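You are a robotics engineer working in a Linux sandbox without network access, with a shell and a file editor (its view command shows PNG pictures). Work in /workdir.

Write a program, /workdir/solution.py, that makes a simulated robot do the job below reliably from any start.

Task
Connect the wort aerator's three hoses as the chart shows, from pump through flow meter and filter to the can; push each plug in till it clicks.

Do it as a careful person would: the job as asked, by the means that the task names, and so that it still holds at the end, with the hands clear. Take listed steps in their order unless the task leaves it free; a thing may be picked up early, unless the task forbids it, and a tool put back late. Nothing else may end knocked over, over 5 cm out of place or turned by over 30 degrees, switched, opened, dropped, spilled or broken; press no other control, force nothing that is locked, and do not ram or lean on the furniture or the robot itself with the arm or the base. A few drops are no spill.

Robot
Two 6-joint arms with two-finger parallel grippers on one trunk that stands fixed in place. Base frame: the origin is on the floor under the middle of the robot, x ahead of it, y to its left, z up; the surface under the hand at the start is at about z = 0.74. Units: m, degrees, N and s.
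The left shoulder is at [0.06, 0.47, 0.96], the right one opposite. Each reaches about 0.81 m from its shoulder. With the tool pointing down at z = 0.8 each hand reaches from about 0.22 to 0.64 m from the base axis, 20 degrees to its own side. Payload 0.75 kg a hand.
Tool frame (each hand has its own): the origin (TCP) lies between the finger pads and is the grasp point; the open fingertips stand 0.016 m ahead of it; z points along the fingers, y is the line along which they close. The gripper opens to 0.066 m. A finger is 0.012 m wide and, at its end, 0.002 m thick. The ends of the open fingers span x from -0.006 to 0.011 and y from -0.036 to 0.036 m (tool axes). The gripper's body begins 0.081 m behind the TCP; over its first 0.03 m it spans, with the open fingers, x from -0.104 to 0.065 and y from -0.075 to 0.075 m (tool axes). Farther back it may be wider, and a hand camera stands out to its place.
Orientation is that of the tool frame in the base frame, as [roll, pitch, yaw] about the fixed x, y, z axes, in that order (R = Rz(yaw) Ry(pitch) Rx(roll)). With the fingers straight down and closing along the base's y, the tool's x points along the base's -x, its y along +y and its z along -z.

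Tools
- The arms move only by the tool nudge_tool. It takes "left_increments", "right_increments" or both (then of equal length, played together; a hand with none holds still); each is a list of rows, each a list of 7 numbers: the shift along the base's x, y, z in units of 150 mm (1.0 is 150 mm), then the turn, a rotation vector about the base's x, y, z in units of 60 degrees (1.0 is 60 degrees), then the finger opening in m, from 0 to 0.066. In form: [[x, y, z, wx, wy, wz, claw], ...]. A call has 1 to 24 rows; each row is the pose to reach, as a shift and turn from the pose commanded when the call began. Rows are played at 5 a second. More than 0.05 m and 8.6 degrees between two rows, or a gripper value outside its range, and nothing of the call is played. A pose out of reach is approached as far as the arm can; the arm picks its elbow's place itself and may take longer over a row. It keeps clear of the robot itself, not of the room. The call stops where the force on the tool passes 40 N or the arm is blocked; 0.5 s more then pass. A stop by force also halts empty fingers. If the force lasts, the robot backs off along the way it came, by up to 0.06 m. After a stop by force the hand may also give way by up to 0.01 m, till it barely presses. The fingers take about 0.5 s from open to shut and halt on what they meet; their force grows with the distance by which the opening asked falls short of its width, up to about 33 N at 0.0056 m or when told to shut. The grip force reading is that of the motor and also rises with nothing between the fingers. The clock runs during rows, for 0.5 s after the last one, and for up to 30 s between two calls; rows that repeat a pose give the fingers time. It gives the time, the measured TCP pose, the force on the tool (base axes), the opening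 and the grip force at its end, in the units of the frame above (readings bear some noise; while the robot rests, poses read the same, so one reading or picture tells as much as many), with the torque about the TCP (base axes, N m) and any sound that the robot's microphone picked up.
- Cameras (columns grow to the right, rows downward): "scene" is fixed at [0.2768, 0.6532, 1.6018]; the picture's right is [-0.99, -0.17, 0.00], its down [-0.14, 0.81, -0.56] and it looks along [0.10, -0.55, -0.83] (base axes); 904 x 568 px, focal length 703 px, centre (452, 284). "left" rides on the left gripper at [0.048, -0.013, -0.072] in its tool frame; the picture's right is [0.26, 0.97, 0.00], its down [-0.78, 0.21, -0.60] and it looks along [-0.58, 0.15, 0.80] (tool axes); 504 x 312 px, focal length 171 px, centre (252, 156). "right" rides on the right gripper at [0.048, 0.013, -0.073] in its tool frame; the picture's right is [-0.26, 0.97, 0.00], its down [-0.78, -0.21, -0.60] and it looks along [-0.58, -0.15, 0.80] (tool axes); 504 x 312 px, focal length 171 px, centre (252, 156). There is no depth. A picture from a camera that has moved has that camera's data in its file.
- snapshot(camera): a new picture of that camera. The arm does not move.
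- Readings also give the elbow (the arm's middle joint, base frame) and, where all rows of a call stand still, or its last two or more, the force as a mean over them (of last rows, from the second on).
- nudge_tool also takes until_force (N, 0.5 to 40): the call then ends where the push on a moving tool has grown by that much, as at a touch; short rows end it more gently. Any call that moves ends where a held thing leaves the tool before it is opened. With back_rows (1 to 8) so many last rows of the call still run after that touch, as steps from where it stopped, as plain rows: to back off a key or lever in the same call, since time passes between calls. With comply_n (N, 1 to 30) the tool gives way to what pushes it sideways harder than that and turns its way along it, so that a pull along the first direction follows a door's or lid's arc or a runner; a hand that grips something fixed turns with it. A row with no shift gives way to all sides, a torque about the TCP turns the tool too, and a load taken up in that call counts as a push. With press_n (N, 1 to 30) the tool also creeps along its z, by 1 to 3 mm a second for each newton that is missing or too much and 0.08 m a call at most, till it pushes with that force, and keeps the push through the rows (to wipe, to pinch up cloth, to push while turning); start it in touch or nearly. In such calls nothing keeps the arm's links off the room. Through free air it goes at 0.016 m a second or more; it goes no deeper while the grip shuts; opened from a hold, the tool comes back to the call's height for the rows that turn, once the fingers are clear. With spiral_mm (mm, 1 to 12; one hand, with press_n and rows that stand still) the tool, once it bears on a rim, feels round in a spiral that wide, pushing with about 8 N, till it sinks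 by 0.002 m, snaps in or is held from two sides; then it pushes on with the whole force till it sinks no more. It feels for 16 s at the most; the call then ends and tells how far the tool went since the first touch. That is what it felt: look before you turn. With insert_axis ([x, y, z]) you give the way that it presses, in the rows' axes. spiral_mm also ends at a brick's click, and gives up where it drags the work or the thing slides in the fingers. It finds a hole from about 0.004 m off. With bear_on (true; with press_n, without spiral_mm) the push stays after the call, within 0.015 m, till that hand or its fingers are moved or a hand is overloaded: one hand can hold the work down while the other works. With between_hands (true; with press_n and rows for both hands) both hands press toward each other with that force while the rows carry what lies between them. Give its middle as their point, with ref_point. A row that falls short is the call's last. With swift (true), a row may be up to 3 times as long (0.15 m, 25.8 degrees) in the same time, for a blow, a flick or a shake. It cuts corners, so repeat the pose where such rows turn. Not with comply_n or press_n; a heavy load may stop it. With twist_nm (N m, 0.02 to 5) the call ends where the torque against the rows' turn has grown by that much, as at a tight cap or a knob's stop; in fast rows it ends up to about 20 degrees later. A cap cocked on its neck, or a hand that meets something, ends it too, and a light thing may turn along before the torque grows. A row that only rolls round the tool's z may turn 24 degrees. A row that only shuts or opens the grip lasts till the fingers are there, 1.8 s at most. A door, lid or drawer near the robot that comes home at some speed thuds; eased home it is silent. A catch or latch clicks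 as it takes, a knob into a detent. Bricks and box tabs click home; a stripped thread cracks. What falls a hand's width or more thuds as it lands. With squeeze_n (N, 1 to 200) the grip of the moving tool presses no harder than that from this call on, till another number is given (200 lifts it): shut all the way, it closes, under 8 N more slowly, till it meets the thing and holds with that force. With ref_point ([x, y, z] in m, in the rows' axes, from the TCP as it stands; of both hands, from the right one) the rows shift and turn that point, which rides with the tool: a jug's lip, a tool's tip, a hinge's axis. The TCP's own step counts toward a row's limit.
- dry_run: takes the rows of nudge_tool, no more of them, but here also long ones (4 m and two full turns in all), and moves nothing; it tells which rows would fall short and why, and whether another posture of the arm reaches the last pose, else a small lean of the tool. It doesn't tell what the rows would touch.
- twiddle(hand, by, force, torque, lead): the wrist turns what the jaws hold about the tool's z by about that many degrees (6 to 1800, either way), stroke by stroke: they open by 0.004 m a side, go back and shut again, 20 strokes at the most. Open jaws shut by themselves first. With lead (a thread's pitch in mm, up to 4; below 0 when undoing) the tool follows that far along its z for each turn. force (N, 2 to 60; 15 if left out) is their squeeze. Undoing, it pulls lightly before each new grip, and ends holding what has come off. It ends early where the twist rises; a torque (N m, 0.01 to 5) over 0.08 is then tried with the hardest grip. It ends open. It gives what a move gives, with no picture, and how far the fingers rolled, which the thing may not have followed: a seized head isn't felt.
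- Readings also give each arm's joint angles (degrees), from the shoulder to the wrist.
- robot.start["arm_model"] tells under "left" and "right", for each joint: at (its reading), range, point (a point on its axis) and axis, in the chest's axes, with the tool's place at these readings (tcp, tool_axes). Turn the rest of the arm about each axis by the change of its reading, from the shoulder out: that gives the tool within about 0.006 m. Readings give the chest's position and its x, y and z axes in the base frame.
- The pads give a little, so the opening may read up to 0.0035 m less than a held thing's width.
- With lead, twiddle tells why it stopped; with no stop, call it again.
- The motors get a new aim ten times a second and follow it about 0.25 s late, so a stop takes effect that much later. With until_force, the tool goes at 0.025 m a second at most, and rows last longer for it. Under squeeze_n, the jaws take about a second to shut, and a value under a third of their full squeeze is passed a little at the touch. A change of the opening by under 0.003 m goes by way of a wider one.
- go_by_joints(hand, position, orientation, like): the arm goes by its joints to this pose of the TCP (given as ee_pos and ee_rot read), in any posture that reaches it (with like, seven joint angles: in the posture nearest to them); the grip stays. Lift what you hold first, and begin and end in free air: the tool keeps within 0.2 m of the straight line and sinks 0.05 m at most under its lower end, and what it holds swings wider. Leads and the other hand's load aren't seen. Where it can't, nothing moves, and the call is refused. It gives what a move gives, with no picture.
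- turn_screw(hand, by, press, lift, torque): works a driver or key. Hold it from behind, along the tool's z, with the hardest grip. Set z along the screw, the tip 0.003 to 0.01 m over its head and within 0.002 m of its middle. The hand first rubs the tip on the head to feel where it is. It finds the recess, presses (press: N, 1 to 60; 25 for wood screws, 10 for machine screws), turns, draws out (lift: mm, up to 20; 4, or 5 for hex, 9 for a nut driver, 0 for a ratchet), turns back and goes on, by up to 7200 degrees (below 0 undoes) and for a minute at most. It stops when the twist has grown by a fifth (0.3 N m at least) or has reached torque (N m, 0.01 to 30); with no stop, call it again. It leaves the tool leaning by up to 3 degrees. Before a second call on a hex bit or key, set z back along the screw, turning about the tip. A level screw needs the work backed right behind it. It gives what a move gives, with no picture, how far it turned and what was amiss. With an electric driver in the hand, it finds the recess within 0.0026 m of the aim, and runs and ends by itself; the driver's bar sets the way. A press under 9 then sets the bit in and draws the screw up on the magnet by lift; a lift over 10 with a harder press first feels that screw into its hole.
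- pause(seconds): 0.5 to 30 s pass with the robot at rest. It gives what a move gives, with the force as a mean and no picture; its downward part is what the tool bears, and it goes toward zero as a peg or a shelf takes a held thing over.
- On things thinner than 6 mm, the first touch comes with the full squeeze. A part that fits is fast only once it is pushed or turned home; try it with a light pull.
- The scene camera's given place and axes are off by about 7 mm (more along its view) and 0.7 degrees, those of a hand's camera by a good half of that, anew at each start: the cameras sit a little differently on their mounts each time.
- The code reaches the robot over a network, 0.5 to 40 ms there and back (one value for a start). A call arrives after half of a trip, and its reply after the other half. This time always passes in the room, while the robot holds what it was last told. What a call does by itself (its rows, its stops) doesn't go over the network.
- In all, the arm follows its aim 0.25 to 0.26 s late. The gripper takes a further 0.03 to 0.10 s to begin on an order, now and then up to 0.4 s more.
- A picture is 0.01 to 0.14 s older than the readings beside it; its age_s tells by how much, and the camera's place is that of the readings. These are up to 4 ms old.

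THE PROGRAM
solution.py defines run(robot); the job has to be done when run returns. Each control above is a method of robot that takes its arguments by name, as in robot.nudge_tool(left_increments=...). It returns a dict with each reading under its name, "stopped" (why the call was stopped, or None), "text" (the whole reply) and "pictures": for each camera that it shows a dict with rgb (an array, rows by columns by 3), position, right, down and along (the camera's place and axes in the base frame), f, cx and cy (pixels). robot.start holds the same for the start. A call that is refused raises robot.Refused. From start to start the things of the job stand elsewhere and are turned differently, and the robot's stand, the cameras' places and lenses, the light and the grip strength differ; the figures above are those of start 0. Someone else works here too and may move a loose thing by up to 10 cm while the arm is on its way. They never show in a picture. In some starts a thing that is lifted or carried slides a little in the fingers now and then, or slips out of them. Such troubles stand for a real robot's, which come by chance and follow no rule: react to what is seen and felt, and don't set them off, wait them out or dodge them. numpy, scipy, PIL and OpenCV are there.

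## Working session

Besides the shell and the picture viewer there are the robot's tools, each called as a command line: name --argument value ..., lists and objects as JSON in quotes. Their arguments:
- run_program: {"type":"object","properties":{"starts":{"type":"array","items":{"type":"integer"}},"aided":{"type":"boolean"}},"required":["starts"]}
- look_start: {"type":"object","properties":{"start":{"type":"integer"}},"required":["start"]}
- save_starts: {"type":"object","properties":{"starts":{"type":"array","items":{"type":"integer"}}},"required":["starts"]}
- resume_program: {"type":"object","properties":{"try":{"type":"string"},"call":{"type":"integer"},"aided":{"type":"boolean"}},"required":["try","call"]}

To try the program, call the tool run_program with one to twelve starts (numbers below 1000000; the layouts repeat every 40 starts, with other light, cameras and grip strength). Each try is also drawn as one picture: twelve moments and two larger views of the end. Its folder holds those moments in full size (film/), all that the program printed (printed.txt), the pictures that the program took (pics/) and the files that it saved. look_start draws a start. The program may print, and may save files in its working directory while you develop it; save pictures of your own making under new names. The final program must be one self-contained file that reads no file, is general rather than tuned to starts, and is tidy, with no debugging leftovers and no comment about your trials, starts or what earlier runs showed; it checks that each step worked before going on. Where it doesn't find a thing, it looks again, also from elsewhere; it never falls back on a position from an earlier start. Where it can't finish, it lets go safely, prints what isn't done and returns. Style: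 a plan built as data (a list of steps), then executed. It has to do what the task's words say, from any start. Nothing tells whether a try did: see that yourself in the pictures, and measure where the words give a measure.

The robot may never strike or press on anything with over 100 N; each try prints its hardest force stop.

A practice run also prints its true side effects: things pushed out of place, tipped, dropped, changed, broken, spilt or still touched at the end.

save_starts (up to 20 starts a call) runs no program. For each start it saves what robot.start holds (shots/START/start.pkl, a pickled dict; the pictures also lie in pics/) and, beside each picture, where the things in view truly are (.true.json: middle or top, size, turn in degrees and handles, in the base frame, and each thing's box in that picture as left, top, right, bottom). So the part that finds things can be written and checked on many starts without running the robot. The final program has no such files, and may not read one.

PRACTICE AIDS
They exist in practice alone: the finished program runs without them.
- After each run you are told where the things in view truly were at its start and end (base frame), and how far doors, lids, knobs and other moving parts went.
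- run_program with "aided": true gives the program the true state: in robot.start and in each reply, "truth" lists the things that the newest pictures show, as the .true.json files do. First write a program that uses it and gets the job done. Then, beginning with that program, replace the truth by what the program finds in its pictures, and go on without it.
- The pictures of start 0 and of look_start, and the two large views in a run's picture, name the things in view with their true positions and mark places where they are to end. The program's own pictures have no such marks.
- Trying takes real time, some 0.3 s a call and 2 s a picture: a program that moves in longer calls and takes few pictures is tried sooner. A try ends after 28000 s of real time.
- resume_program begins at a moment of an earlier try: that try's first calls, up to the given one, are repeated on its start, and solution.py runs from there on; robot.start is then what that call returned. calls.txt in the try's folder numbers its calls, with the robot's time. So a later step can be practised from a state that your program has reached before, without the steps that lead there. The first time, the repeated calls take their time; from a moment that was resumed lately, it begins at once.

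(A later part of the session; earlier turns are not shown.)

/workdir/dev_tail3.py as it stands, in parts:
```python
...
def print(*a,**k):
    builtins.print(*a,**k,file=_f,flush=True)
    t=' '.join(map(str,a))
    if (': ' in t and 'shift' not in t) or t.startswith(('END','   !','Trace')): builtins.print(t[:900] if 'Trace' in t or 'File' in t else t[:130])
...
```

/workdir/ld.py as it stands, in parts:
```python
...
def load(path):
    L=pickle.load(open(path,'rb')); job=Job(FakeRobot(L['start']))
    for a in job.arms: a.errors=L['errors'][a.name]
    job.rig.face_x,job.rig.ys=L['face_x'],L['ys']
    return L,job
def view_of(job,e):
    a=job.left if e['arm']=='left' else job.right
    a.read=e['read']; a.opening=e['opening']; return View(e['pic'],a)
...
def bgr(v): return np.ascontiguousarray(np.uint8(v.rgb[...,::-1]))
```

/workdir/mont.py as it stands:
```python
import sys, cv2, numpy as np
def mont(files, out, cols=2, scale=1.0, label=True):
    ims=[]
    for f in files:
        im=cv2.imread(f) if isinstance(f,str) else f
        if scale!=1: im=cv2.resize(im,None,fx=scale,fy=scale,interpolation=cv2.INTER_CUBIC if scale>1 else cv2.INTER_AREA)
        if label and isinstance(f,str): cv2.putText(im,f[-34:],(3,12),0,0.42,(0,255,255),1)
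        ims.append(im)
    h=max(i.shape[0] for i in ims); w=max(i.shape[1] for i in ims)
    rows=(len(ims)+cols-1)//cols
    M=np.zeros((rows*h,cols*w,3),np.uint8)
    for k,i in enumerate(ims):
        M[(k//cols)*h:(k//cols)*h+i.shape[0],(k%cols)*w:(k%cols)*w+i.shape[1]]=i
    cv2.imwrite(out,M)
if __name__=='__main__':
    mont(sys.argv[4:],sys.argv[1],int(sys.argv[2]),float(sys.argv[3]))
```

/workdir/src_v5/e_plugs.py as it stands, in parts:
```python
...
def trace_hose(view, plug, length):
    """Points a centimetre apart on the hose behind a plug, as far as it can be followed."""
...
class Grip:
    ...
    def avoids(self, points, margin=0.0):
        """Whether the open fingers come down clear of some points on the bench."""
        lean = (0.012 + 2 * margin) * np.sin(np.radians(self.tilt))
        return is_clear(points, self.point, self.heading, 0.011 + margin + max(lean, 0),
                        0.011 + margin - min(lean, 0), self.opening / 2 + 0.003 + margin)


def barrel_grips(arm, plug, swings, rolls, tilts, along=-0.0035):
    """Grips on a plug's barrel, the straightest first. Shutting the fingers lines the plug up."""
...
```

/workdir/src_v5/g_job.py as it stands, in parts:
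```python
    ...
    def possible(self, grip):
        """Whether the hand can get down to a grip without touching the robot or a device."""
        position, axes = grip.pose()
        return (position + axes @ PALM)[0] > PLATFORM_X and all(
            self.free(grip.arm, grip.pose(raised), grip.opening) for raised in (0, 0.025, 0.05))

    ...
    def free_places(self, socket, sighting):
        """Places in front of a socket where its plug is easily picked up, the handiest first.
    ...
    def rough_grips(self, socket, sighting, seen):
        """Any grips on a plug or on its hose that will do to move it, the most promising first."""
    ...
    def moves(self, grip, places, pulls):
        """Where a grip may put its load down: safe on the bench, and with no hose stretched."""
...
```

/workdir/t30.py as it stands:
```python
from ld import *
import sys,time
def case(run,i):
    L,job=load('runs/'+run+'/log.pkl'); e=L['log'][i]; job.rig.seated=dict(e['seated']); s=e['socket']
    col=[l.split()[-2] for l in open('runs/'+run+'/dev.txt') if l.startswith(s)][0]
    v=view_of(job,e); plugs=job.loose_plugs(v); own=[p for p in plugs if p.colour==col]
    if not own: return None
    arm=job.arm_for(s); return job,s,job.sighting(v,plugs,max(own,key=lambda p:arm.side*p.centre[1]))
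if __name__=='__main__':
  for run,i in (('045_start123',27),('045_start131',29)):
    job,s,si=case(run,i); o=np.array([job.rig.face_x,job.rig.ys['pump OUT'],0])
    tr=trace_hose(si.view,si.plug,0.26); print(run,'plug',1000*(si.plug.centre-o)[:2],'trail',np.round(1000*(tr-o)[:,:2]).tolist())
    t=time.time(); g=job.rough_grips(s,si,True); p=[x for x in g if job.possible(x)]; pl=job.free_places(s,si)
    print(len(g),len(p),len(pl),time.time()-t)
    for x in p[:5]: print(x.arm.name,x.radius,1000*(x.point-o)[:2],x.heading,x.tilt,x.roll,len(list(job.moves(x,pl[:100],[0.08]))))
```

```bash
cd /workdir && cat src/f_*.py src/g_*.py
```

```text
# ---------------------------------------------------------------- the job

class Job:
    # Views of the row: (distance from it, offset along it, height), then heading and tilt.
    SURVEY = (((0.17, 0.25, 0.16), 0, 38), ((0.12, 0.21, 0.11), 25, 32),
              ((0.12, 0.20, 0.10), -15, 48), ((0.17, 0.09, 0.15), 0, 28),
              ((0.12, 0.06, 0.11), 0, 42))
    SECOND_SURVEY = (((0.15, 0.36, 0.13), 0, 45), ((0.14, 0.28, 0.10), 0, 50),
                     ((0.14, 0.14, 0.10), 0, 50), ((0.16, 0.0, 0.12), -15, 45))
    # Views of the bench: places as above, then tilt.
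    SCAN = (((0.24, 0.24, 0.32), 8), ((0.17, 0.11, 0.23), 15), ((0.17, 0.36, 0.21), 20),
            ((0.25, 0.09, 0.21), 0), ((0.25, 0.29, 0.21), 0), ((0.15, 0.24, 0.14), 25))
    # How `match_plug` searches for a plug in the fingers, and for one in a socket.
    IN_FINGERS = (0.009, 0.006, 0, 0.42), (13, 21, 1, 33), (0.003, 0.001, 0.0004, 0.06)
    IN_SOCKET = (0.009, 0, 0.002, 0), (19, 1, 5, 1), (0.02, 0.0002, 0.001, 0.01)

    def __init__(self, robot):
        self.left, self.right = self.arms = Arm(robot, "left"), Arm(robot, "right")
        self.rig = Rig()
        self.hoses = {}  # the colour of the hose for each socket
        self.tried = {socket: [] for socket in SOCKETS}  # where its plug has been reached for
        self.allowed_gap = dict.fromkeys(SOCKETS, -np.inf)  # how far out its plug may seem to stand

    # ------------------------------------------------------------ getting about

    def other(self, arm):
        return self.right if arm is self.left else self.left

    def arm_for(self, socket):
        return self.left if self.rig.ys[socket] > self.rig.middle else self.right

    def free(self, arm, pose, opening=None):
        """Whether a pose is within reach and clear of the devices."""
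        return arm.ease(pose) > 0 and self.rig.clearance(pose, opening or arm.span) > 0

    def travel(self, arm, goal, step=0.04, rest=2):
        """Goes to a pose by the first of several ways that keeps off the devices."""
        start = arm.pose

        def drawn_back(pose):
            return np.r_[min(pose[0][0], self.rig.face_x - 0.11), pose[0][1:]], pose[1]

        middle = (drawn_back(start)[0] + drawn_back(goal)[0]) / 2
        turned = arm.path(start, goal)
        upright = (middle + 0.02 * Z, tool_axes(tool_angles(turned[len(turned) // 2][1])[0], 0))
        inward = ((upright[0] + [0.3, arm.side * 0.25, middle[2]]) / 2, upright[1])
        ways = [[], [drawn_back(goal)], [drawn_back(start)], [drawn_back(start), drawn_back(goal)]]
        ways += [way for via in (upright, inward)
                 for way in ([via], [drawn_back(start), via, drawn_back(goal)])]
        ease = min(0, arm.ease(start), arm.ease(goal)) - 2
        room = min(0.005, *(self.rig.clearance(p, arm.span) for p in (start, goal))) - 0.002
        for way in ways:
            stops = [start, *way, goal]
            if all(arm.ease(pose) > ease and self.rig.clearance(pose, arm.span) > room
                   for leg in zip(stops, stops[1:]) for pose in arm.path(*leg, step=0.02)):
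                for via in way:
                    arm.move(via, step, rest=0)
                return arm.move(goal, step, rest)
        raise Trouble(f"the {arm.name} arm has no clear way")

    def park(self, arm):
        home = np.array([0.22, arm.side * 0.38, 1.03])
        if np.linalg.norm(arm.pose[0] - home) > 0.04:
            self.travel(arm, (home, tool_axes(0, 0)), rest=0)

    def use(self, arm):
        """Gets the other arm out of the way."""
        self.park(self.other(arm))

    def look_from(self, arm, position, heading, tilt):
        """A picture from a place, with the hand rolled as the wrist needs; None if out of reach."""
        for roll in (0, 10, -10, 20, -20, 30):
            pose = np.array(position), tool_axes(arm.side * heading, tilt, arm.side * roll)
            if arm.ease(pose) > 8 and self.free(arm, pose):
                self.use(arm)
                self.travel(arm, pose)
                return arm.look()
        return None

    # ------------------------------------------------------------ the survey

    def find_row(self):
        """Roughly, the distance of the row of sockets and the middle of it."""
        mouths, looks = [], []
        for x, y, z, tilt in ((0.29, 0.2, 0.98, 32), (0.3, 0.3, 0.92, 42), (0.32, 0.12, 0.92, 42)):
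            for arm in self.arms:
                view = self.look_from(arm, (x, arm.side * y, z), 0, tilt)
                if view:
                    looks.append((view, find_sockets(view, np.arange(*ROW_RANGE, 0.05))))
                    mouths += [view.meet(pixel, 2, SOCKET_Z) for pixel in looks[-1][1]]
            face_x = np.median([m[0] for m in mouths] or [0])
            ys = [m[1] for m in mouths if abs(m[0] - face_x) < 0.05]
            if len(ys) >= 5 and np.ptp(ys) > 0.35:
                return face_x, (max(ys) + min(ys)) / 2, looks
        raise Trouble("the sockets are not in sight")

    def survey(self):
        """Locates and names the six sockets, from further places if the first do not do."""
        for arm in self.arms:
            arm.grip(WIDE)
        self.rig.face_x, middle, looks = self.find_row()
        face_xs = self.rig.face_x + np.array([-0.025, 0, 0.025])
        for places in (self.SURVEY, self.SECOND_SURVEY):
            for arm in self.arms[::-1]:
                for (back, offset, height), heading, tilt in places:
                    place = (self.rig.face_x - back, middle + arm.side * offset, BENCH_Z + height)
                    view = self.look_from(arm, place, heading, tilt)
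                    if view:
                        looks.append((view, find_sockets(view, face_xs)))
            heels = {arm: find_heels([view for view, _ in looks if view.arm is arm])
                     for arm in self.arms}
            if self.rig.measure(looks, heels):
                return True
        raise Trouble("the six sockets could not all be made out")

    # ------------------------------------------------------------ finding plugs

    @property
    def bench(self):
        """The x and y ranges in which the hoses may lie."""
        ys = self.rig.ys.values()
        return (0.1, self.rig.face_x + 0.07), (min(ys) - 0.3, max(ys) + 0.33)

    def loose_plugs(self, view):
        colours = [colour for colour in HUES if len(self.rig.anchors(colour)) < 2]
        seats = [view.meet(view.project(self.rig.seat(socket)), 2, LYING_Z)
                 for socket in self.rig.seated]
        return [plug for plug in find_plugs(view, colours, *self.bench)
                if all(distance(plug.centre, seat) > 0.025 for seat in seats)]

    def sighting(self, view, plugs, own):
        """One of the plugs in a view, with the other plugs and hoses as things in the way."""
        outline = grid(np.linspace(-0.02, 0.02, 9), (-0.007, 0, 0.007), 0).reshape(-1, 3)
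        loose = [plug.centre + outline @ [plug.axis, np.cross(Z, plug.axis), Z]
                 for plug in plugs if plug is not own]
        fast = [self.rig.seat(socket) - np.outer(np.arange(0, 0.07, 0.005), X)
                for socket in self.rig.seated]
        for colour in HUES.keys() - {own.colour}:
            kind = fast if self.rig.anchors(colour) else loose
            kind.append(hose_points(view, colour, *self.bench))
        nothing = np.zeros((0, 3))
        return Sighting(view, own, np.vstack([nothing, *loose]), np.vstack([nothing, *fast]))

    def scan(self, arm):
        """Yields views of an arm's half of the bench, each from another place, with their plugs."""
        for (back, offset, height), tilt in self.SCAN:
            arm.grip(WIDE)
            view = self.look_from(arm, (self.rig.face_x - back, self.rig.middle + arm.side * offset,
                                        BENCH_Z + height), 0, tilt)
            if view:
                yield view, self.loose_plugs(view)

    def choose_hoses(self):
        """The hose that lies nearest to the devices goes in first, so that no other covers it."""
        nearest = dict.fromkeys(HUES, 0.0)
        for arm in self.arms:
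            for _, plugs in islice(self.scan(arm), 1):
                for plug in plugs:
                    nearest[plug.colour] = max(nearest[plug.colour], plug.centre[0])
        for ends, colour in zip(CHART, sorted(nearest, key=nearest.get, reverse=True)):
            self.hoses.update(dict.fromkeys(ends, colour))
        return True

    def search(self, socket):
        """Sights the loose plug of a socket's hose that is nearest to it; None if none shows."""
        arm, colour, found = self.arm_for(socket), self.hoses[socket], []
        for scout in (arm, self.other(arm)):
            for view, plugs in self.scan(scout):
                found += [(view, plugs, plug) for plug in plugs if plug.colour == colour]
                if found:
                    view, plugs, plug = max(found, key=lambda f: arm.side * f[2].centre[1])
                    on_this_side = arm.side * (plug.centre[1] - self.rig.middle) > 0
                    if on_this_side or scout is not arm or self.rig.anchors(colour):
                        return self.sighting(view, plugs, plug)
        return None

    def look_again(self, arm, earlier):
        """A close look at a plug that has been sighted from farther off."""
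        view, sought = arm.look(), earlier.plug
        plugs = self.loose_plugs(view)
        same = [plug for plug in plugs
                if plug.colour == sought.colour and distance(plug.centre, sought.centre) < 0.15]
        if not same:
            raise Trouble(f"the {sought.colour} plug is no longer where it was")
        now = self.sighting(view, plugs, min(same, key=lambda p: distance(p.centre, sought.centre)))
        farther = np.linalg.norm(earlier.loose - now.plug.centre, axis=1) > 0.04
        return replace(now, loose=np.concatenate([earlier.loose[farther], now.loose]),
                       fast=earlier.fast)

    # ------------------------------------------------------------ taking hold

    def possible(self, grip):
        """Whether the hand can get down to a grip without touching the robot or a device."""
        position, axes = grip.pose()
        return (position + axes @ PALM)[0] > PLATFORM_X and all(
            self.free(grip.arm, grip.pose(raised), grip.opening) for raised in (0, 0.025, 0.05))

    def tries_at(self, socket, point):
        return sum(distance(point, tried) < 0.015 for tried in self.tried[socket])

    def working_grip(self, socket, sighting):
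        """A grip with which the plug can be pushed home. Loose hoses are avoided at first."""
        grips = barrel_grips(self.arm_for(socket), sighting.plug,
                             range(-32, 33, 8), range(-18, 19, 6), [GRIP_TILT])
        crowded = len(self.tried[socket]) >= 3
        return next((grip for grip in grips
                     if self.tries_at(socket, grip.point) < 2 and grip.avoids(sighting.fast, 0.005)
                     and (grip.avoids(sighting.loose) or crowded and grip.opening < 0.03)
                     and self.possible(grip)), None)

    def hover(self, grip):
        """Brings the open fingers over a grip."""
        arm = grip.arm
        self.use(arm)
        position, axes = grip.pose(0.05)
        above = position + 0.04 * Z, axes
        arm.opening = grip.opening
        if distance(arm.pose[0], position) > 0.04 and self.free(arm, above, grip.opening):
            self.travel(arm, above, rest=0)
        self.travel(arm, (position, axes))

    def take(self, grip):
        """Goes down from over a grip, shuts the fingers and checks that they hold."""
        arm = grip.arm
        arm.load, arm.opening = grip, grip.opening
        arm.settle(grip.pose(0.02), 0.0012, tries=3)
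        arm.move(grip.pose(), step=0.012, rest=1, touching=True)
        above = arm.pose[0][2] - grip.pose()[0][2]
        if above > 0.0065:
            raise Trouble(f"the {arm.name} fingers came down on something")
        if above > 0.001:
            arm.ease_off(above * Z)
        arm.shut_on(grip.radius)
        held = grip.plug.moved(inverted(arm.pose))
        arm.held = Plug(held.colour, held.centre * [1, 0, 1], unit(held.axis * [1, 0, 1]))

    def lift(self, arm, height):
        """Takes what is held away from the sockets and the bench's edge, and up to a height."""
        position, axes = arm.pose
        x = np.clip(position[0], self.rig.face_x - SAFE_DEPTH + 0.03, self.rig.face_x - 0.08)
        if abs(x - position[0]) > 0.02:
            rise = 0.015 if x < position[0] else 0.03
            self.travel(arm, (np.r_[x, position[1], position[2] + rise], axes), step=0.015, rest=0)
        self.travel(arm, (np.r_[x, position[1], height], axes), step=0.025, rest=0)

    def set_down(self, grip):
        self.travel(grip.arm, grip.pose(0.05), step=0.025, rest=1)
        grip.arm.move(grip.pose(0.004), step=0.02, rest=1, touching=True)
        self.let_go(grip.arm)

    def let_go(self, arm):
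        """Opens the fingers and draws them off upward."""
        arm.grip(arm.opening or min(arm.width + 0.012, WIDE))
        arm.held = arm.load = None
        position, axes = arm.pose
        away = -finger_direction(axes) - 0.2 * axes[:, 2]
        arm.move((position + 0.025 * away, axes), step=0.02, rest=0)
        arm.move((position + 0.045 * away + 0.02 * Z, axes), rest=0)

    # ------------------------------------------------------------ moving a plug to a better place

    def free_places(self, socket, sighting):
        """Places in front of a socket where its plug is easily picked up, the handiest first.

        A move toward the bench's edge counts against a place if it sweeps other hoses along.
        """
        arm, plug, places = self.arm_for(socket), sighting.plug, []
        least = min(0.03 + 0.012 * len(self.tried[socket]), 0.09)
        taken = np.concatenate([sighting.loose, sighting.fast])
        anchors = self.rig.anchors(plug.colour)
        sweeps = np.any(sighting.loose[:, 0] < plug.centre[0])
        for back, aside, heading in product(np.arange(0.07, 0.2, 0.02),
                                            np.arange(-0.08, 0.23, 0.02), (0, 25, 50, 75)):
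            centre = np.r_[self.rig.mouth(socket)[:2] + [-back, arm.side * aside], LYING_Z]
            place = Plug(plug.colour, centre, level(arm.side * heading))
            grips = islice(barrel_grips(arm, place, [0], [0, 10, -10], [GRIP_TILT]), 0, None, 2)
            if (distance(centre, plug.centre) > least and back + 0.08 * place.axis[0] < SAFE_DEPTH
                    and all(distance(centre, anchor) < HOSE_LENGTH - 0.09 for anchor in anchors)
                    and any(arm.ease(grip.pose()) > 6 and self.possible(grip) for grip in grips)):
                room = np.linalg.norm(taken - centre + 0.01 * place.axis, axis=1).min(initial=0.045)
                way = distance(centre, plug.centre) + 0.08 * distance(place.axis, plug.axis)
                outward = max(plug.centre[0] - centre[0], 0)
                places.append((way + 2.5 * sweeps * outward - 8 * room, place))
        return [place for _, place in sorted(places, key=lambda p: p[0])]

    def rough_grips(self, socket, sighting, seen):
        """Any grips on a plug or on its hose that will do to move it, the most promising first."""
        def drawbacks(grip):
            return (self.tries_at(socket, grip.point)
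                    + 12 * distance(grip.point, sighting.plug.centre)
                    + 0.5 * (not grip.avoids(sighting.fast, 0.008))
                    + 1.2 * (not grip.avoids(sighting.loose)))

        arms = sorted(self.arms, key=lambda arm: distance(arm.shoulder, sighting.plug.centre))
        grips = list(hose_grips(arms, sighting))
        for arm, along in product(arms, (-0.0035, 0.005) if seen else ()):
            grips += barrel_grips(arm, sighting.plug, (0, 15, -15, 30, -30), (0, 12, -12, 24, -24),
                                  (10, 28, -15), along)
        return sorted((grip for grip in grips if grip.avoids(sighting.fast, 0.002)), key=drawbacks)

    def moves(self, grip, places, pulls):
        """Where a grip may put its load down: safe on the bench, and with no hose stretched."""
        moves = []
        if distance(grip.point, grip.plug.centre) < 0.11:
            moves += map(grip.at, places)
        if grip.radius == HOSE_RADIUS:
            moves += [pulled for pulled in grip.pulls(pulls)
                      if all(distance(pulled.point, anchor) < distance(grip.point, anchor) + 0.02
                             for anchor in self.rig.anchors(grip.plug.colour))]
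        nearest = min(self.rig.face_x - SAFE_DEPTH, grip.point[0])
        return (laid for laid in moves if laid.point[0] > nearest and self.possible(laid))

    def shift(self, socket, sighting, seen=True):
        """Moves a plug that cannot be picked up properly where it lies."""
        grips = self.rough_grips(socket, sighting, seen)
        places = self.free_places(socket, sighting) if seen else []
        pulls = [0.08] if seen else [0.24, 0.2, 0.16, 0.12, 0.08]
        for count in (12, 100):
            for grip in islice(filter(self.possible, grips), 30):
                for laid in self.moves(grip, places[:count], pulls):
                    self.tried[socket].append(grip.point)
                    self.hover(grip)
                    self.take(grip)
                    self.lift(grip.arm, BENCH_Z + 0.06)
                    return self.set_down(laid)
        self.tried[socket].append(sighting.plug.centre + Z)
        raise Trouble(f"the {sighting.plug.colour} plug lies where neither hand can take it")

    def draw_into_sight(self, socket):
        """Pulls at the hose of a plug that does not show, going by the view with most of it."""
        colour, edge_x = self.hoses[socket], self.rig.face_x - BENCH_DEPTH
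        looks = [(hose_points(view, colour, (edge_x, self.rig.face_x), self.bench[1]), view, plugs)
                 for arm in self.arms for view, plugs in islice(self.scan(arm), 1)]
        if all(len(hose) < 100 for hose, _, _ in looks):
            raise Trouble(f"the {colour} hose is not in sight")
        hose, view, plugs = max(looks, key=lambda look: len(look[0]))
        plug = hidden_plug(colour, hose, self.arm_for(socket).side, edge_x)
        self.shift(socket, self.sighting(view, plugs, plug), seen=False)

    def pick_up(self, socket):
        """Takes up the plug for a socket, or else moves it; tells whether it is held."""
        sighting = self.search(socket)
        if not sighting:
            self.draw_into_sight(socket)
            return False
        grip = self.working_grip(socket, sighting)
        for _ in range(3):
            if not grip:
                break
            try:
                self.hover(grip)
                sighting = self.look_again(grip.arm, sighting)
            except Trouble:
                self.tried[socket].append(grip.point)
                raise
            planned, grip = grip, self.working_grip(socket, sighting)
            if grip and distance(grip.point, planned.point) < 0.02:
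                self.tried[socket].append(grip.point)
                self.take(grip)
                self.lift(grip.arm, CARRY_Z)
                return True
        self.shift(socket, sighting)
        return False

    # ------------------------------------------------------------ plugging in

    def aim(self, arm, socket):
        """The hand's pose with its plug home in a socket, rolled as wrist and devices allow."""
        tilt = np.degrees(np.arctan2(arm.held.axis[2], -arm.held.axis[0]))
        tip, poses = arm.held.centre + PLUG_TIP * arm.held.axis, []
        for extra, roll in product((0, 2, -2, 4), range(-35, 36, 5)):
            axes = tool_axes(0, tilt + extra, roll)
            position = self.rig.seat(socket) + PLUG_TIP * X - axes @ tip
            ease = min(arm.ease((position - back * X, axes)) for back in (0, 0.05, 0.11))
            room = self.rig.clearance((position, axes), arm.width, fingers=False)
            if ease > 0 and room > -0.003:
                merit = min(ease, 14) + 1000 * min(room, 0.004) - 0.15 * abs(roll) - 2 * abs(extra)
                poses.append((merit, (position, axes)))
        if not poses:
            raise Trouble(f"the plug sits askew in the {arm.name} fingers")
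        return max(poses, key=lambda p: p[0])[1]

    def measure_held(self, arm, socket):
        """Looks, in front of a socket, at how the plug sits in the fingers: it may have slid."""
        position, axes = self.aim(arm, socket)
        _, tilt, roll = tool_angles(axes)
        gate = position + [-0.11, 0, 0.005], tool_axes(0, tilt - 8, roll)
        if distance(arm.pose[0][1:], position[1:]) > 0.03:
            self.travel(arm, (np.r_[gate[0][:2], CARRY_Z], gate[1]), step=0.025, rest=0)
        arm.move(gate, step=0.025)
        view = arm.look()
        seen, shown = match_plug(view, arm.held.moved(view.hand), view.hand[1][:, 1],
                                 (*REAR_EDGES, FRONT_EDGE), self.IN_FINGERS)
        if shown[0] < 0.2 or seen.tail_shows(view, seen.colour, 0.008) < 0.5:
            raise Trouble(f"the plug does not show in the {arm.name} fingers")
        arm.held = seen.moved(inverted(view.hand))

    def press(self, arm, socket, seated):
        """Pushes the held plug ever harder toward its seat; tells whether it has entered."""
        position, axes = seated
        arm.sounds.clear()
        with suppress(Trouble):
            if arm.pose[0][0] < position[0] - 0.012:
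                arm.move((position - 0.010 * X, axes), step=0.005, rest=1, touching=True, push=0.3)
            for force in (1.5, 3, 4.5, 6, 7.5):
                ahead = np.r_[arm.pose[0][0] + 0.004, position[1:]]
                arm.move((ahead, axes), step=0.01, touching=True, push=force)
                short = position - arm.pose[0]
                on_rim = force >= 3 and short[0] > 0.0105
                astray = short[0] < -0.008 or np.linalg.norm(short[1:]) > 0.006
                if "snap" in arm.sounds or on_rim or astray:
                    break
        entered = "snap" in arm.sounds or arm.pose[0][0] > position[0] - 0.007
        if entered:
            self.rig.seated[socket], arm.held = arm.held.colour, None
            arm.move(arm.pose, step=0.02, rest=1, touching=True)
        if "snap" in arm.sounds:
            self.allowed_gap[socket] = 0.004
        return entered

    def insert(self, socket):
        """Tries the likeliest places of the socket's bore in turn until the held plug goes in."""
        arm = self.arm_for(socket)
        offsets = grid(0, *[np.arange(-0.006, 0.0061, 0.0005)] * 2).reshape(-1, 3)
        catches = np.linalg.norm(offsets[:, None] - offsets, axis=2) < 0.0018
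        chance = np.exp(-np.sum(offsets ** 2, axis=1) / (2 * 0.002 ** 2))
        for _ in range(7):
            self.measure_held(arm, socket)
            position, axes = self.aim(arm, socket)
            target = position + offsets[np.argmax(catches @ chance)]
            arm.move((target - 0.05 * X, axes), step=0.025)
            for back in (0.03, 0.021, 0.0185, 0.016):
                arm.move((target - back * X, axes), step=0.02, rest=1)
                if back < 0.03 and distance(arm.pose[0][1:], target[1:]) < 0.001:
                    break
            tried = (arm.pose[0] - position) * [0, 1, 1]
            if self.press(arm, socket, (target, axes)):
                return self.let_go(arm)
            chance *= 1 - 0.7 * np.exp(-(np.linalg.norm(offsets - tried, axis=1) / 0.002) ** 4)
            drawn_back = np.r_[position[0] - 0.04, arm.pose[0][1:]]
            arm.move((drawn_back, axes), step=0.02, rest=1, touching=True)
        raise Trouble("the plug does not find the bore")

    def gap(self, socket):
        """How far the plug in a socket is seen to stand out from its seat."""
        arm, seat = self.arm_for(socket), self.rig.seat(socket)
        expected = Plug(self.rig.seated[socket], seat - 0.005 * X, X)
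        for back, height, tilt in ((0.035, 0.07, 27), (0.05, 0.085, 32), (0.08, 0.06, 40)):
            view = self.look_from(arm, seat + [-back, 0, height], 0, tilt)
            if view:
                seen, shown = match_plug(view, expected, Y, REAR_EDGES, self.IN_SOCKET)
                if shown[0] > 0.25 and shown[3] > 0.35:
                    return seat[0] - seen.centre[0] - 0.0007
        del self.rig.seated[socket]
        self.allowed_gap[socket] = -np.inf
        raise Trouble("no plug shows in the socket")

    def push_on(self, socket, gap):
        """Takes a fresh hold of a plug that is not all the way in, and pushes again."""
        arm = self.arm_for(socket)
        plug = Plug(self.rig.seated[socket], LYING_Z * Z, X)
        straight = next(barrel_grips(arm, plug, [0], [0], [GRIP_TILT]))
        arm.grip(straight.opening)
        arm.held = straight.plug.moved(inverted(straight.pose()))
        position, axes = self.aim(arm, socket)
        start, down = position - gap * X, finger_direction(axes)
        self.travel(arm, (start - 0.05 * down, axes))
        arm.settle((start - 0.02 * down, axes), 0.001, tries=3)
        arm.settle((start, axes), 0.0008)
        arm.shut_on(PLUG_RADIUS)
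        self.allowed_gap[socket] = 0.0012
        self.press(arm, socket, (position, axes))
        self.let_go(arm)

    # ------------------------------------------------------------ steps

    def connect(self, socket):
        """Does the next thing that a socket needs; tells whether its plug is seen to be home."""
        if socket not in self.rig.seated:
            if not self.pick_up(socket):
                return False
            self.insert(socket)
        gap = self.gap(socket)
        if gap > self.allowed_gap[socket]:
            self.push_on(socket, gap)
            return False
        self.allowed_gap[socket] = min(self.allowed_gap[socket], max(gap, -0.001) + 0.0012)
        return True

    def recover(self):
        """Puts back whatever is carried and takes the hands off the bench."""
        for arm in self.arms:
            with suppress(Trouble):
                if arm.held and arm.load and arm.width > 0.002:
                    self.lift(arm, max(arm.pose[0][2], BENCH_Z + 0.06))
                    self.set_down(arm.load)
            with suppress(Trouble):
                if not arm.opening or arm.pose[0][2] < CARRY_Z:
                    self.let_go(arm)

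    def withdraw(self):
        for arm in self.arms:
            self.park(arm)
        return True


# ---------------------------------------------------------------- the plan

@dataclass
class Step:
    """Something to get done: `action` is tried again until it reports success."""
    name: str
    action: object
    arguments: tuple = ()
    tries: int = 3


CHART_ORDER = [socket for ends in CHART for socket in ends]
PLAN = [
    Step("find the sockets", Job.survey),
    Step("choose a hose for each link", Job.choose_hoses),
    *(Step(f"plug into {socket}", Job.connect, (socket,), 20) for socket in CHART_ORDER),
    *(Step(f"check {socket} again", Job.connect, (socket,), 12) for socket in CHART_ORDER),
    Step("take the hands away", Job.withdraw),
]


def carry_out(job, step):
    """Gives up after the step's tries, or when one and the same trouble keeps coming."""
    troubles = Counter()
    for _ in range(step.tries):
        try:
            if step.action(job, *step.arguments):
                return True
        except Trouble as trouble:
            print(f"{step.name}: {trouble}")
            job.recover()
            troubles[str(trouble)] += 1
            if troubles[str(trouble)] == 6:
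                break
    return False


def run(robot):
    job = Job(robot)
    for number, step in enumerate(PLAN):
        if not carry_out(job, step):
            carry_out(job, PLAN[-1])
            print("Not done:", "; ".join(left.name for left in PLAN[number:-1] or [step]))
            return
    print("All six plugs are home.")
```

```bash
cd /workdir && cat dev_tail3.py ld.py t28.py; cp -r src src_v5
```

```text
import pickle, time, traceback
np.set_printoptions(precision=1, suppress=True, linewidth=200)
_run=run
import builtins
_f=open('dev.txt','w')
def print(*a,**k):
    builtins.print(*a,**k,file=_f,flush=True)
    t=' '.join(map(str,a))
    if (': ' in t and 'shift' not in t) or t.startswith(('END','   !','Trace')): builtins.print(t[:900] if 'Trace' in t or 'File' in t else t[:130])
def run(robot):
    LOG=[]; CALLS=[]; ST=dict(job=None,t=0,tag='',socket='')
    def tplugs(tr):
        out=[]
        for t in tr or []:
            if t['name']=='hose plug':
                c=np.array(t['centre'])
                hs=[(np.linalg.norm(np.array(k)-c),np.array(k),x['name'].split()[0]) for x in tr if 'corners' in x and x['name'].endswith('hose') for k in x['corners']]
                if not hs: continue
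                d,e,col=min(hs,key=lambda t:abs(t[0]-0.0255)); out.append(dict(p=c,u=unit(c-e),colour=col,tilt=t.get('tilt')))
        return out
    def look(self):
        r=self.robot.snapshot(camera=self.name); LOG.append(dict(arm=self.name,pic=r['pictures'][self.name],read=self.read,truth=r.get('truth'),opening=self.opening,tag=ST['tag'],socket=ST['socket'],held=self.held and (self.held.colour,self.held.centre.copy(),self.held.axis.copy()),width=self.width,seated=dict(ST['job'].rig.seated)))
        return View(r['pictures'][self.name],self)
    Arm.look=look
    _take=Arm.note
    def take(self,reply):
        ST['t']=reply.get('time',0); _take(self,reply); CALLS.append(dict(t=ST['t'],arm=self.name,F=reply.get(self.name+'_contact_force'),G=reply.get(self.name+'_grip_force'),w=self.width,o=getattr(self,'opening',0),pose=self.pose,sent=getattr(self,'sent',None),read=self.read,stopped=reply.get('stopped'),heard=reply.get('heard'),load=getattr(self,'load',None) and self.load.pose()))
        if reply.get('heard') not in (None,'snap') or (reply.get('stopped') and 'sank' not in reply['stopped']): print('   !',ST['t'],self.name,reply.get('heard'),(reply.get('stopped') or '').replace('the force on the tool passed its limit','force').split(' (the read')[0].split('; the comm')[0],'o%.0f'%(1000*self.opening))
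    Arm.note=take
    _grip=Arm.grip
    def grip(self,o,*a):
        _grip(self,o,*a)
        if a: print('  gentle w %.1f F %.1f'%(1000*self.width,CALLS[-1]['G']))
    Arm.grip=grip
    def wrapm(name,f):
        g=getattr(Job,name)
        def h(self,*a,**k):
            ST['job']=self; return f(g,self,*a,**k)
        setattr(Job,name,h)
    def w_take(g,self,grip):
        try: g(self,grip)
        finally: print('  take t=%.0f'%ST['t'],grip.arm.name,'r%.0f'%(1000*grip.radius),1000*(grip.point-[self.rig.face_x,self.rig.ys['pump OUT'],0])[:2],'h%.0f t%.0f r%.0f o%.0f'%(grip.heading,grip.tilt,grip.roll,1000*grip.opening),'off',1000*(grip.arm.pose[0]-grip.pose()[0]),'w %.1f F %.0f'%(1000*grip.arm.width,CALLS[-1]['G']))
    wrapm('take',w_take)
    def w_plug(g,self,s):
        if ST['socket']!=s: print(s,self.hoses[s],'t=%.0f'%ST['t'])
        ST['socket']=s; return g(self,s)
    wrapm('connect',w_plug)
    wrapm('survey',lambda g,self:g(self))
    for st in PLAN: st.action=getattr(Job,st.action.__name__ if st.action.__name__!='h' else 'connect')
    def tagged(tag):
        def w(g,self,*a):
            ST['tag']=tag
            try: return g(self,*a)
            finally: ST['tag']=''
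        return w
    wrapm('measure_held',tagged('gate')); wrapm('gap',tagged('gap'))
    def w_shift(g,self,s,si,seen=True): print('  shift: t=%.0f'%ST['t'],s,1000*(si.plug.centre-[self.rig.face_x,self.rig.ys['pump OUT'],0])[:2],'h%.0f'%heading_of(si.plug.axis),seen); return g(self,s,si,seen)
    wrapm('shift',w_shift)
    def w_po(g,self,s,gap): print('  push_on: t=%.0f'%ST['t'],s,'%.1f'%(1000*gap)); return g(self,s,gap)
    wrapm('push_on',w_po)
    def w_mh(g,self,arm,s):
        h=arm.held; g(self,arm,s); d=1000*(arm.held.centre-h.centre); a=np.degrees(arm.held.axis@np.cross(h.axis,Y))
        print('  held'+(': ' if np.linalg.norm(d)>5 or abs(a)>8 else ''),d,'pitch %.1f'%a)
    wrapm('measure_held',w_mh)
    def w_gap(g,self,s):
        r=g(self,s); print('  gap %.1f'%(1000*r)); return r
    wrapm('gap',w_gap)
    def w_press(g,self,arm,s,seated):
        n=len(CALLS); r=g(self,arm,s,seated); print('  press t=%.0f'%ST['t'],r,arm.sounds,*[1000*(c['pose'][0]-seated[0]) for c in CALLS[n:]]); return r
    wrapm('press',w_press)
    def w_la(g,self,*a):
        ST['tag']='hover'
        try:
            r=g(self,*a); d=1000*distance(r.plug.centre,a[1].plug.centre)
            if d>15: print('  moved: %.0f'%d,ST['socket'])
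            return r
        finally: ST['tag']=''
    wrapm('look_again',w_la)
    def w_sd(g,self,grip): print('  set down',1000*(grip.point-[self.rig.face_x,self.rig.ys['pump OUT'],0])[:2],'h%.0f'%grip.heading); return g(self,grip)
    wrapm('set_down',w_sd)
    try: _run(robot)
    except Exception: print(traceback.format_exc()[-900:])
    job=ST['job']; print('END t=%.0f'%ST['t'],len(job.rig.seated),'snaps',sum('snap' in str(c['heard']) for c in CALLS),'pics',len(LOG),'cpu %.0f'%time.process_time())
    pickle.dump(dict(log=LOG,calls=CALLS,start={k:v for k,v in robot.start.items() if k!='pictures'},errors={a.name:a.errors for a in job.arms},face_x=job.rig.face_x,ys=job.rig.ys),open('log.pkl','wb'))
import glob,pickle,re
exec(''.join(open(f).read() for f in sorted(glob.glob('/workdir/src/[a-g]_*.py'))))
np.set_printoptions(precision=4, suppress=True, linewidth=160)
from mont import mont
class FakeRobot:
    def __init__(s,start): s.start=start
def load(path):
    L=pickle.load(open(path,'rb')); job=Job(FakeRobot(L['start']))
    for a in job.arms: a.errors=L['errors'][a.name]
    job.rig.face_x,job.rig.ys=L['face_x'],L['ys']
    return L,job
def view_of(job,e):
    a=job.left if e['arm']=='left' else job.right
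    a.read=e['read']; a.opening=e['opening']; return View(e['pic'],a)
def logs():
    d={}
    for p in sorted(glob.glob('runs/01[123]_start*/log.pkl')): d[int(re.search(r'start(\d+)',p).group(1))]=p
    return dict(sorted(d.items()))
def truth_plugs(tr):
    out=[]
    for t in tr:
        if t['name']=='hose plug':
            c=np.array(t['centre'])
            hs=[(np.linalg.norm(np.array(k)-c),np.array(k),x['name'].split()[0]) for x in tr if 'corners' in x and x['name'].endswith('hose') for k in x['corners']]
            if not hs: continue
            d,e,col=min(hs,key=lambda t:abs(t[0]-0.0255))
            out.append(dict(p=c,u=unit(c-e),colour=col,d=d))
    return out
def bgr(v): return np.ascontiguousarray(np.uint8(v.rgb[...,::-1]))
from ld import *
import sys
L,job=load('runs/'+sys.argv[1]+'/log.pkl')
fx=L['face_x']; y0=L['ys']['pump OUT']; ims=[]
for i,e in enumerate(L['log']):
    if e['tag'] or i<12: continue
    v=view_of(job,e)
    if v.position[2]<1.05: continue
    P=grid(np.arange(fx+0.04,fx-0.3,-0.002),np.arange(y0+0.25,y0-0.75,-0.002),BENCH_Z+0.004)
    im=np.uint8(v.sample(v.rgb,P))[...,::-1].copy()
    cv2.line(im,(0,20),(500,20),(255,255,255)); 
    for b in (0.1,0.2): cv2.line(im,(0,int(20+b/0.002)),(10,int(20+b/0.002)),(255,255,255))
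    for y in L['ys'].values(): cv2.circle(im,(int((y0+0.25-y)/0.002),20),3,(255,0,255),-1)
    cv2.putText(im,'%d %s %s'%(i,e['arm'],e['socket']),(3,14),0,0.5,(0,255,255)); ims.append(im)
mont(ims[int(sys.argv[2]):int(sys.argv[3])] if len(sys.argv)>2 else ims[:21],'view/a.png',3,1)
```

```bash
cd /workdir && tail -n 42 runs/045_start131/dev.txt; echo; tail -n 22 runs/045_start123/dev.txt; python t28.py 045_start131; cp view/a.png view/a131.png; python t28.py 045_start123; cp view/a.png view/a123.png
```

```text
  held [-0.1  0.1  1.1] pitch 0.4
  press t=118 True ['snap'] [-10.2   1.4   0.7] [-7.2  0.6 -0.5] [-3.4  1.  -0.5] [-0.2  0.9 -0.7] [ 2.5  1.6 -0.7] [ 2.6  1.2 -0.9]
  gap -0.4
meter IN red t=124
  shift: t=130 meter IN [-150.3 -458.2] h-95 True
  gentle w 5.3 F 7.8
  take t=148 right r3 [-137.7 -359.5] h-70 t10 r0 o24 off [ 0.  -1.1  0. ] w 5.0 F 25
  set down [-132.2 -272.8] h-50
  shift: t=164 meter IN [ -82.8 -369.2] h-67 True
  gentle w 5.1 F 7.7
  take t=182 right r3 [-113.1 -318.1] h-54 t10 r0 o24 off [-1.1 -2.2  5.1] w 4.5 F 33
  set down [-126.8 -232.4] h-12
  take t=209 right r8 [ -55.5 -295.1] h-18 t32 r0 o30 off [2.5 4.2 9.1] w 30.0 F 0
plug into meter IN: the right fingers came down on something
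  gentle w 15.2 F 4.9
  take t=235 right r8 [ -55.1 -294.7] h-19 t32 r0 o30 off [4.3 2.5 9.7] w 14.4 F 33
  held [-0.8 -0.2  0. ] pitch 0.0
  press t=254 True ['snap'] [-12.9   0.3  -1.6] [-9.6 -0.3 -2.1] [-7.  -0.4 -2.1] [-5.1 -0.3 -2.4] [-1.1  0.1 -0.4] [-1.2 -0.1 -0.6]
  gap 1.0
meter OUT yellow t=260
  shift: t=266 meter OUT [ -84.1 -339.7] h-61 True
  gentle w 14.6 F 5.1
  take t=287 right r8 [ -81.7 -344.1] h-91 t-15 r12 o42 off [ 3.7  2.4 11.3] w 0.2 F 26
plug into meter OUT: the right fingers shut on 0.2 mm
  shift: t=299 meter OUT [ -69.1 -337.2] h-64 True
  gentle w 5.2 F 6.6
  take t=322 right r3 [-121.9 -230.9] h119 t28 r0 o24 off [0.1 0.4 0.5] w 4.6 F 33
  set down [-184.5 -181. ] h119
  shift: t=343 meter OUT [-114.2 -281. ] h-55 True
plug into meter OUT: the yellow plug lies where neither hand can take it
  shift: t=351 meter OUT [-114.2 -280.7] h-54 True
plug into meter OUT: the yellow plug lies where neither hand can take it
  shift: t=358 meter OUT [-114.1 -280.8] h-55 True
plug into meter OUT: the yellow plug lies where neither hand can take it
  shift: t=366 meter OUT [-114.7 -281.2] h-55 True
plug into meter OUT: the yellow plug lies where neither hand can take it
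  shift: t=374 meter OUT [-114.3 -281. ] h-55 True
plug into meter OUT: the yellow plug lies where neither hand can take it
  shift: t=382 meter OUT [-114.3 -280.8] h-55 True
plug into meter OUT: the yellow plug lies where neither hand can take it
Not done: plug into meter OUT; plug into filter IN; plug into filter OUT; plug into can AIR; check pump OUT again; check meter IN again; check meter OUT again; check filter IN again; check filter OUT again; check can AIR again
END t=387 2 snaps 2 pics 41 cpu 54

  gap 1.3
meter OUT red t=196
  gentle w 15.2 F 6.2
  take t=220 right r8 [ -36.7 -457.2] h-72 t32 r12 o36 off [0.6 2.4 3.4] w 14.5 F 31
  held:  [-6.  -0.1  1.6] pitch 2.1
  press t=240 True ['snap'] [-10.   -0.5  -0.2] [-5.6 -0.9 -0.2] [-3.8 -1.2 -0.8] [-0.  -1.7 -0.9] [-0.1 -1.1 -0.8]
  gap 1.0
filter IN red t=245
  shift: t=256 filter IN [-57.8  11.8] h49 True
plug into filter IN: the red plug lies where neither hand can take it
  shift: t=263 filter IN [-58.6  11.3] h51 True
plug into filter IN: the red plug lies where neither hand can take it
  shift: t=271 filter IN [-58.5  11.2] h51 True
plug into filter IN: the red plug lies where neither hand can take it
  shift: t=278 filter IN [-57.9  11.5] h48 True
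plug into filter IN: the red plug lies where neither hand can take it
  shift: t=285 filter IN [-58.5  11.2] h49 True
plug into filter IN: the red plug lies where neither hand can take it
  shift: t=293 filter IN [-58.5  11.5] h49 True
plug into filter IN: the red plug lies where neither hand can take it
Not done: plug into filter IN; plug into filter OUT; plug into can AIR; check pump OUT again; check meter IN again; check meter OUT again; check filter IN again; check filter OUT again; check can AIR again
END t=298 3 snaps 3 pics 39 cpu 43
```

View /workdir/view/a131.png

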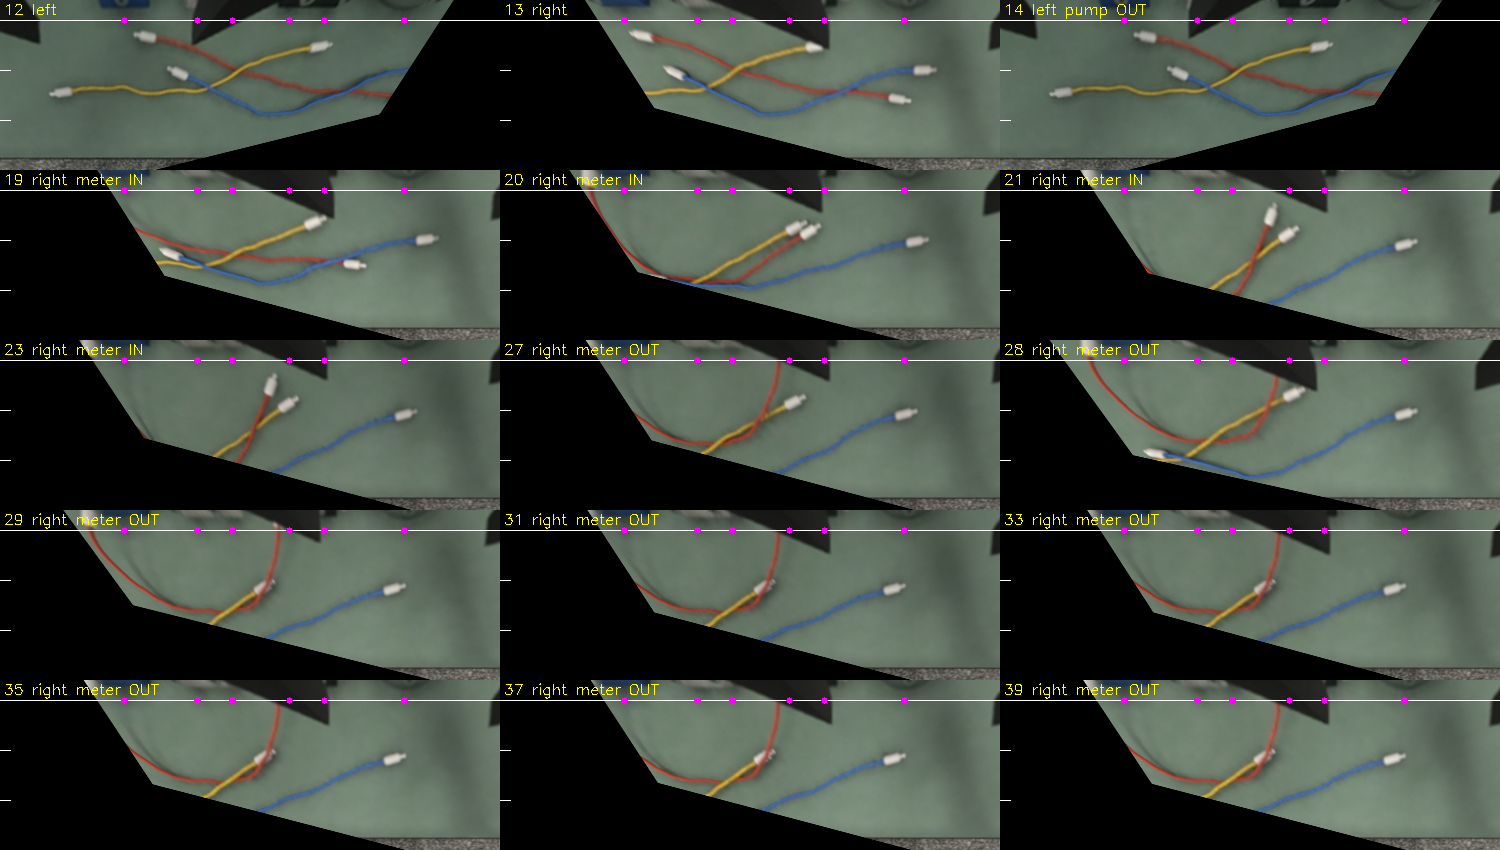

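View /workdir/view/a123.png

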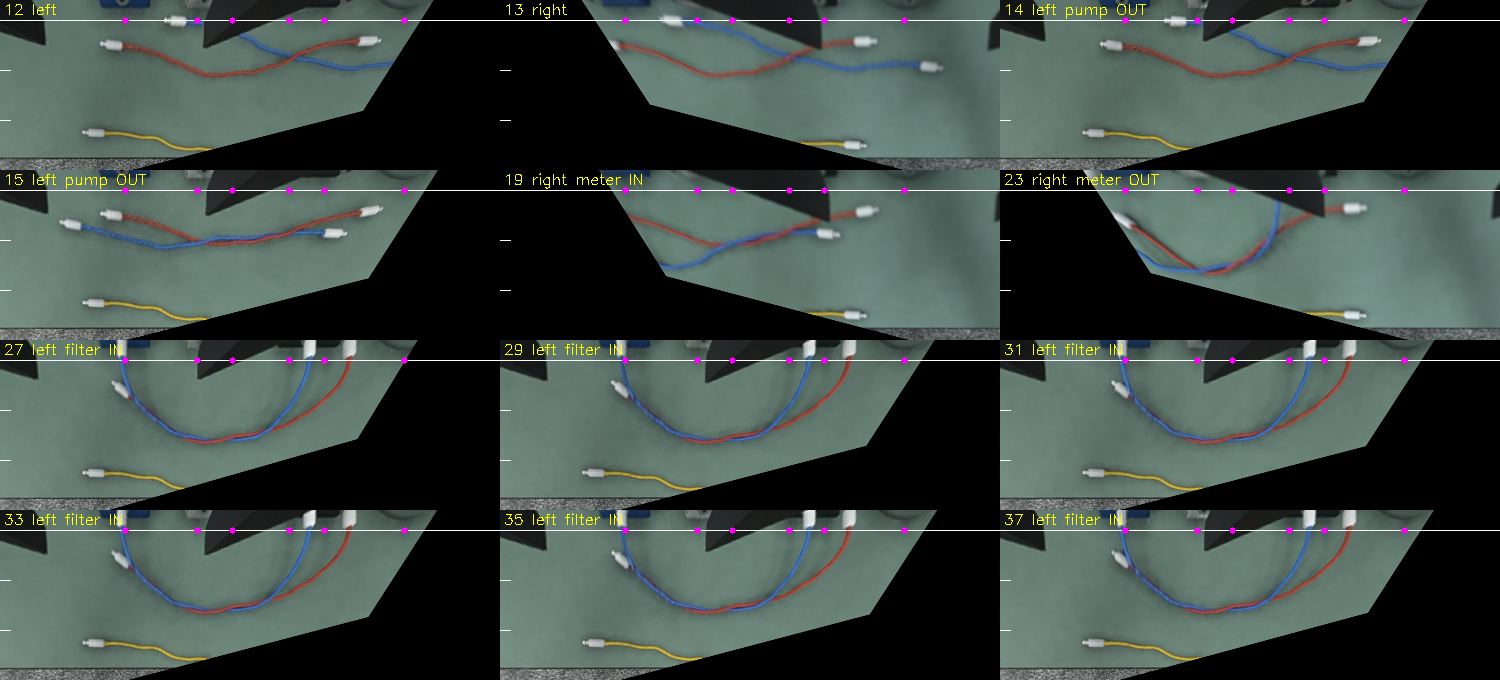

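```bash
cd /workdir && cat > t31.py <<'E'
from t30 import *
for run,i in (('045_start123',28),('045_start123',30),('045_start131',29),('045_start131',30)):
    c=case(run,i)
    if not c: print(run,i,'none'); continue
    job,s,si=c; o=np.array([job.rig.face_x,job.rig.ys['pump OUT'],0])
    tr=trace_hose(si.view,si.plug,0.26); print(run,i,'face',job.rig.face_x,'plug',1000*(si.plug.centre-o)[:2],'trail',len(tr))
    t=time.time(); g=job.rough_grips(s,si,True); p=[x for x in g if job.possible(x)]; pl=job.free_places(s,si)
    print(len(g),len(p),len(pl),time.time()-t)
    for x in p[:5]: print(x.arm.name,x.radius,1000*(x.point-o)[:2],x.heading,x.tilt,x.roll,len(list(job.moves(x,pl[:100],[0.08]))))
    for m in (0.002,0,-0.002,-0.004,-0.006,-0.1):
        gs=[g for arm,along in product(job.arms,(-0.0035,0.005)) for g in barrel_grips(arm,si.plug,(0,15,-15,30,-30),(0,12,-12,24,-24),(10,28,-15),along) if g.avoids(si.fast,m)]
        ps=[g for g in gs if job.possible(g)]
        print(' margin',m,len(gs),len(ps),[(x.arm.name,round(x.heading),x.tilt,x.roll,round(x.opening,3)) for x in ps[:3]])
E
python t31.py
```

```text
045_start123 28 face 0.5597138632941815 plug [-57.8268  11.8035] trail 26
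0 0 209 1.0884974002838135
 margin 0.002 0 0 []
 margin 0 0 0 []
 margin -0.002 0 0 []
 margin -0.004 0 0 []
 margin -0.006 0 0 []
 margin -0.1 600 8 [('left', 19, 28, 12, 0.042), ('left', 19, 28, 12, 0.035), ('left', 34, 28, 24, 0.036)]
045_start123 30 face 0.5597138632941815 plug [-58.6181  11.2978] trail 26
0 0 209 1.0839669704437256
 margin 0.002 0 0 []
 margin 0 0 0 []
 margin -0.002 0 0 []
 margin -0.004 0 0 []
 margin -0.006 0 0 []
 margin -0.1 600 8 [('left', 51, 28, -24, 0.023), ('left', 21, 28, 12, 0.042), ('left', 36, 28, 24, 0.036)]
045_start131 29 face 0.513887957832539 plug [-113.4961 -278.2795] trail 11
0 0 313 1.7024574279785156
 margin 0.002 0 0 []
 margin 0 0 0 []
 margin -0.002 0 0 []
 margin -0.004 0 0 []
 margin -0.006 0 0 []
 margin -0.1 600 321 [('left', -52, 10, 0, 0.03), ('left', -52, 10, 0, 0.023), ('left', -52, 28, 0, 0.03)]
045_start131 30 face 0.513887957832539 plug [-114.1779 -280.9716] trail 5
0 0 313 1.4276912212371826
 margin 0.002 0 0 []
 margin 0 0 0 []
 margin -0.002 0 0 []
 margin -0.004 0 0 []
 margin -0.006 0 0 []
 margin -0.1 600 327 [('left', -55, 10, 0, 0.03), ('left', -55, 10, 0, 0.023), ('left', -55, 28, 0, 0.03)]
```

```bash
cd /workdir && ls runs/045_start123 runs/045_start123/film | head -40; python - <<'E'
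from ld import *
ims=[]
for run,i in (('045_start123',28),('045_start131',30)):
    L,job=load('runs/'+run+'/log.pkl'); ims.append(cv2.resize(bgr(view_of(job,L['log'][i])),None,fx=1.5,fy=1.5))
mont(ims,'view/a.png',2,1)
E
```

```text
runs/045_start123:
calls.txt
dev.txt
film
film.png
log.pkl
pics
printed.txt
solution.py

runs/045_start123/film:
00_0s.png
01_17s.png
02_35s.png
03_66s.png
04_86s.png
05_105s.png
06_126s.png
07_149s.png
08_178s.png
09_221s.png
10_260s.png
11_298s.png
```

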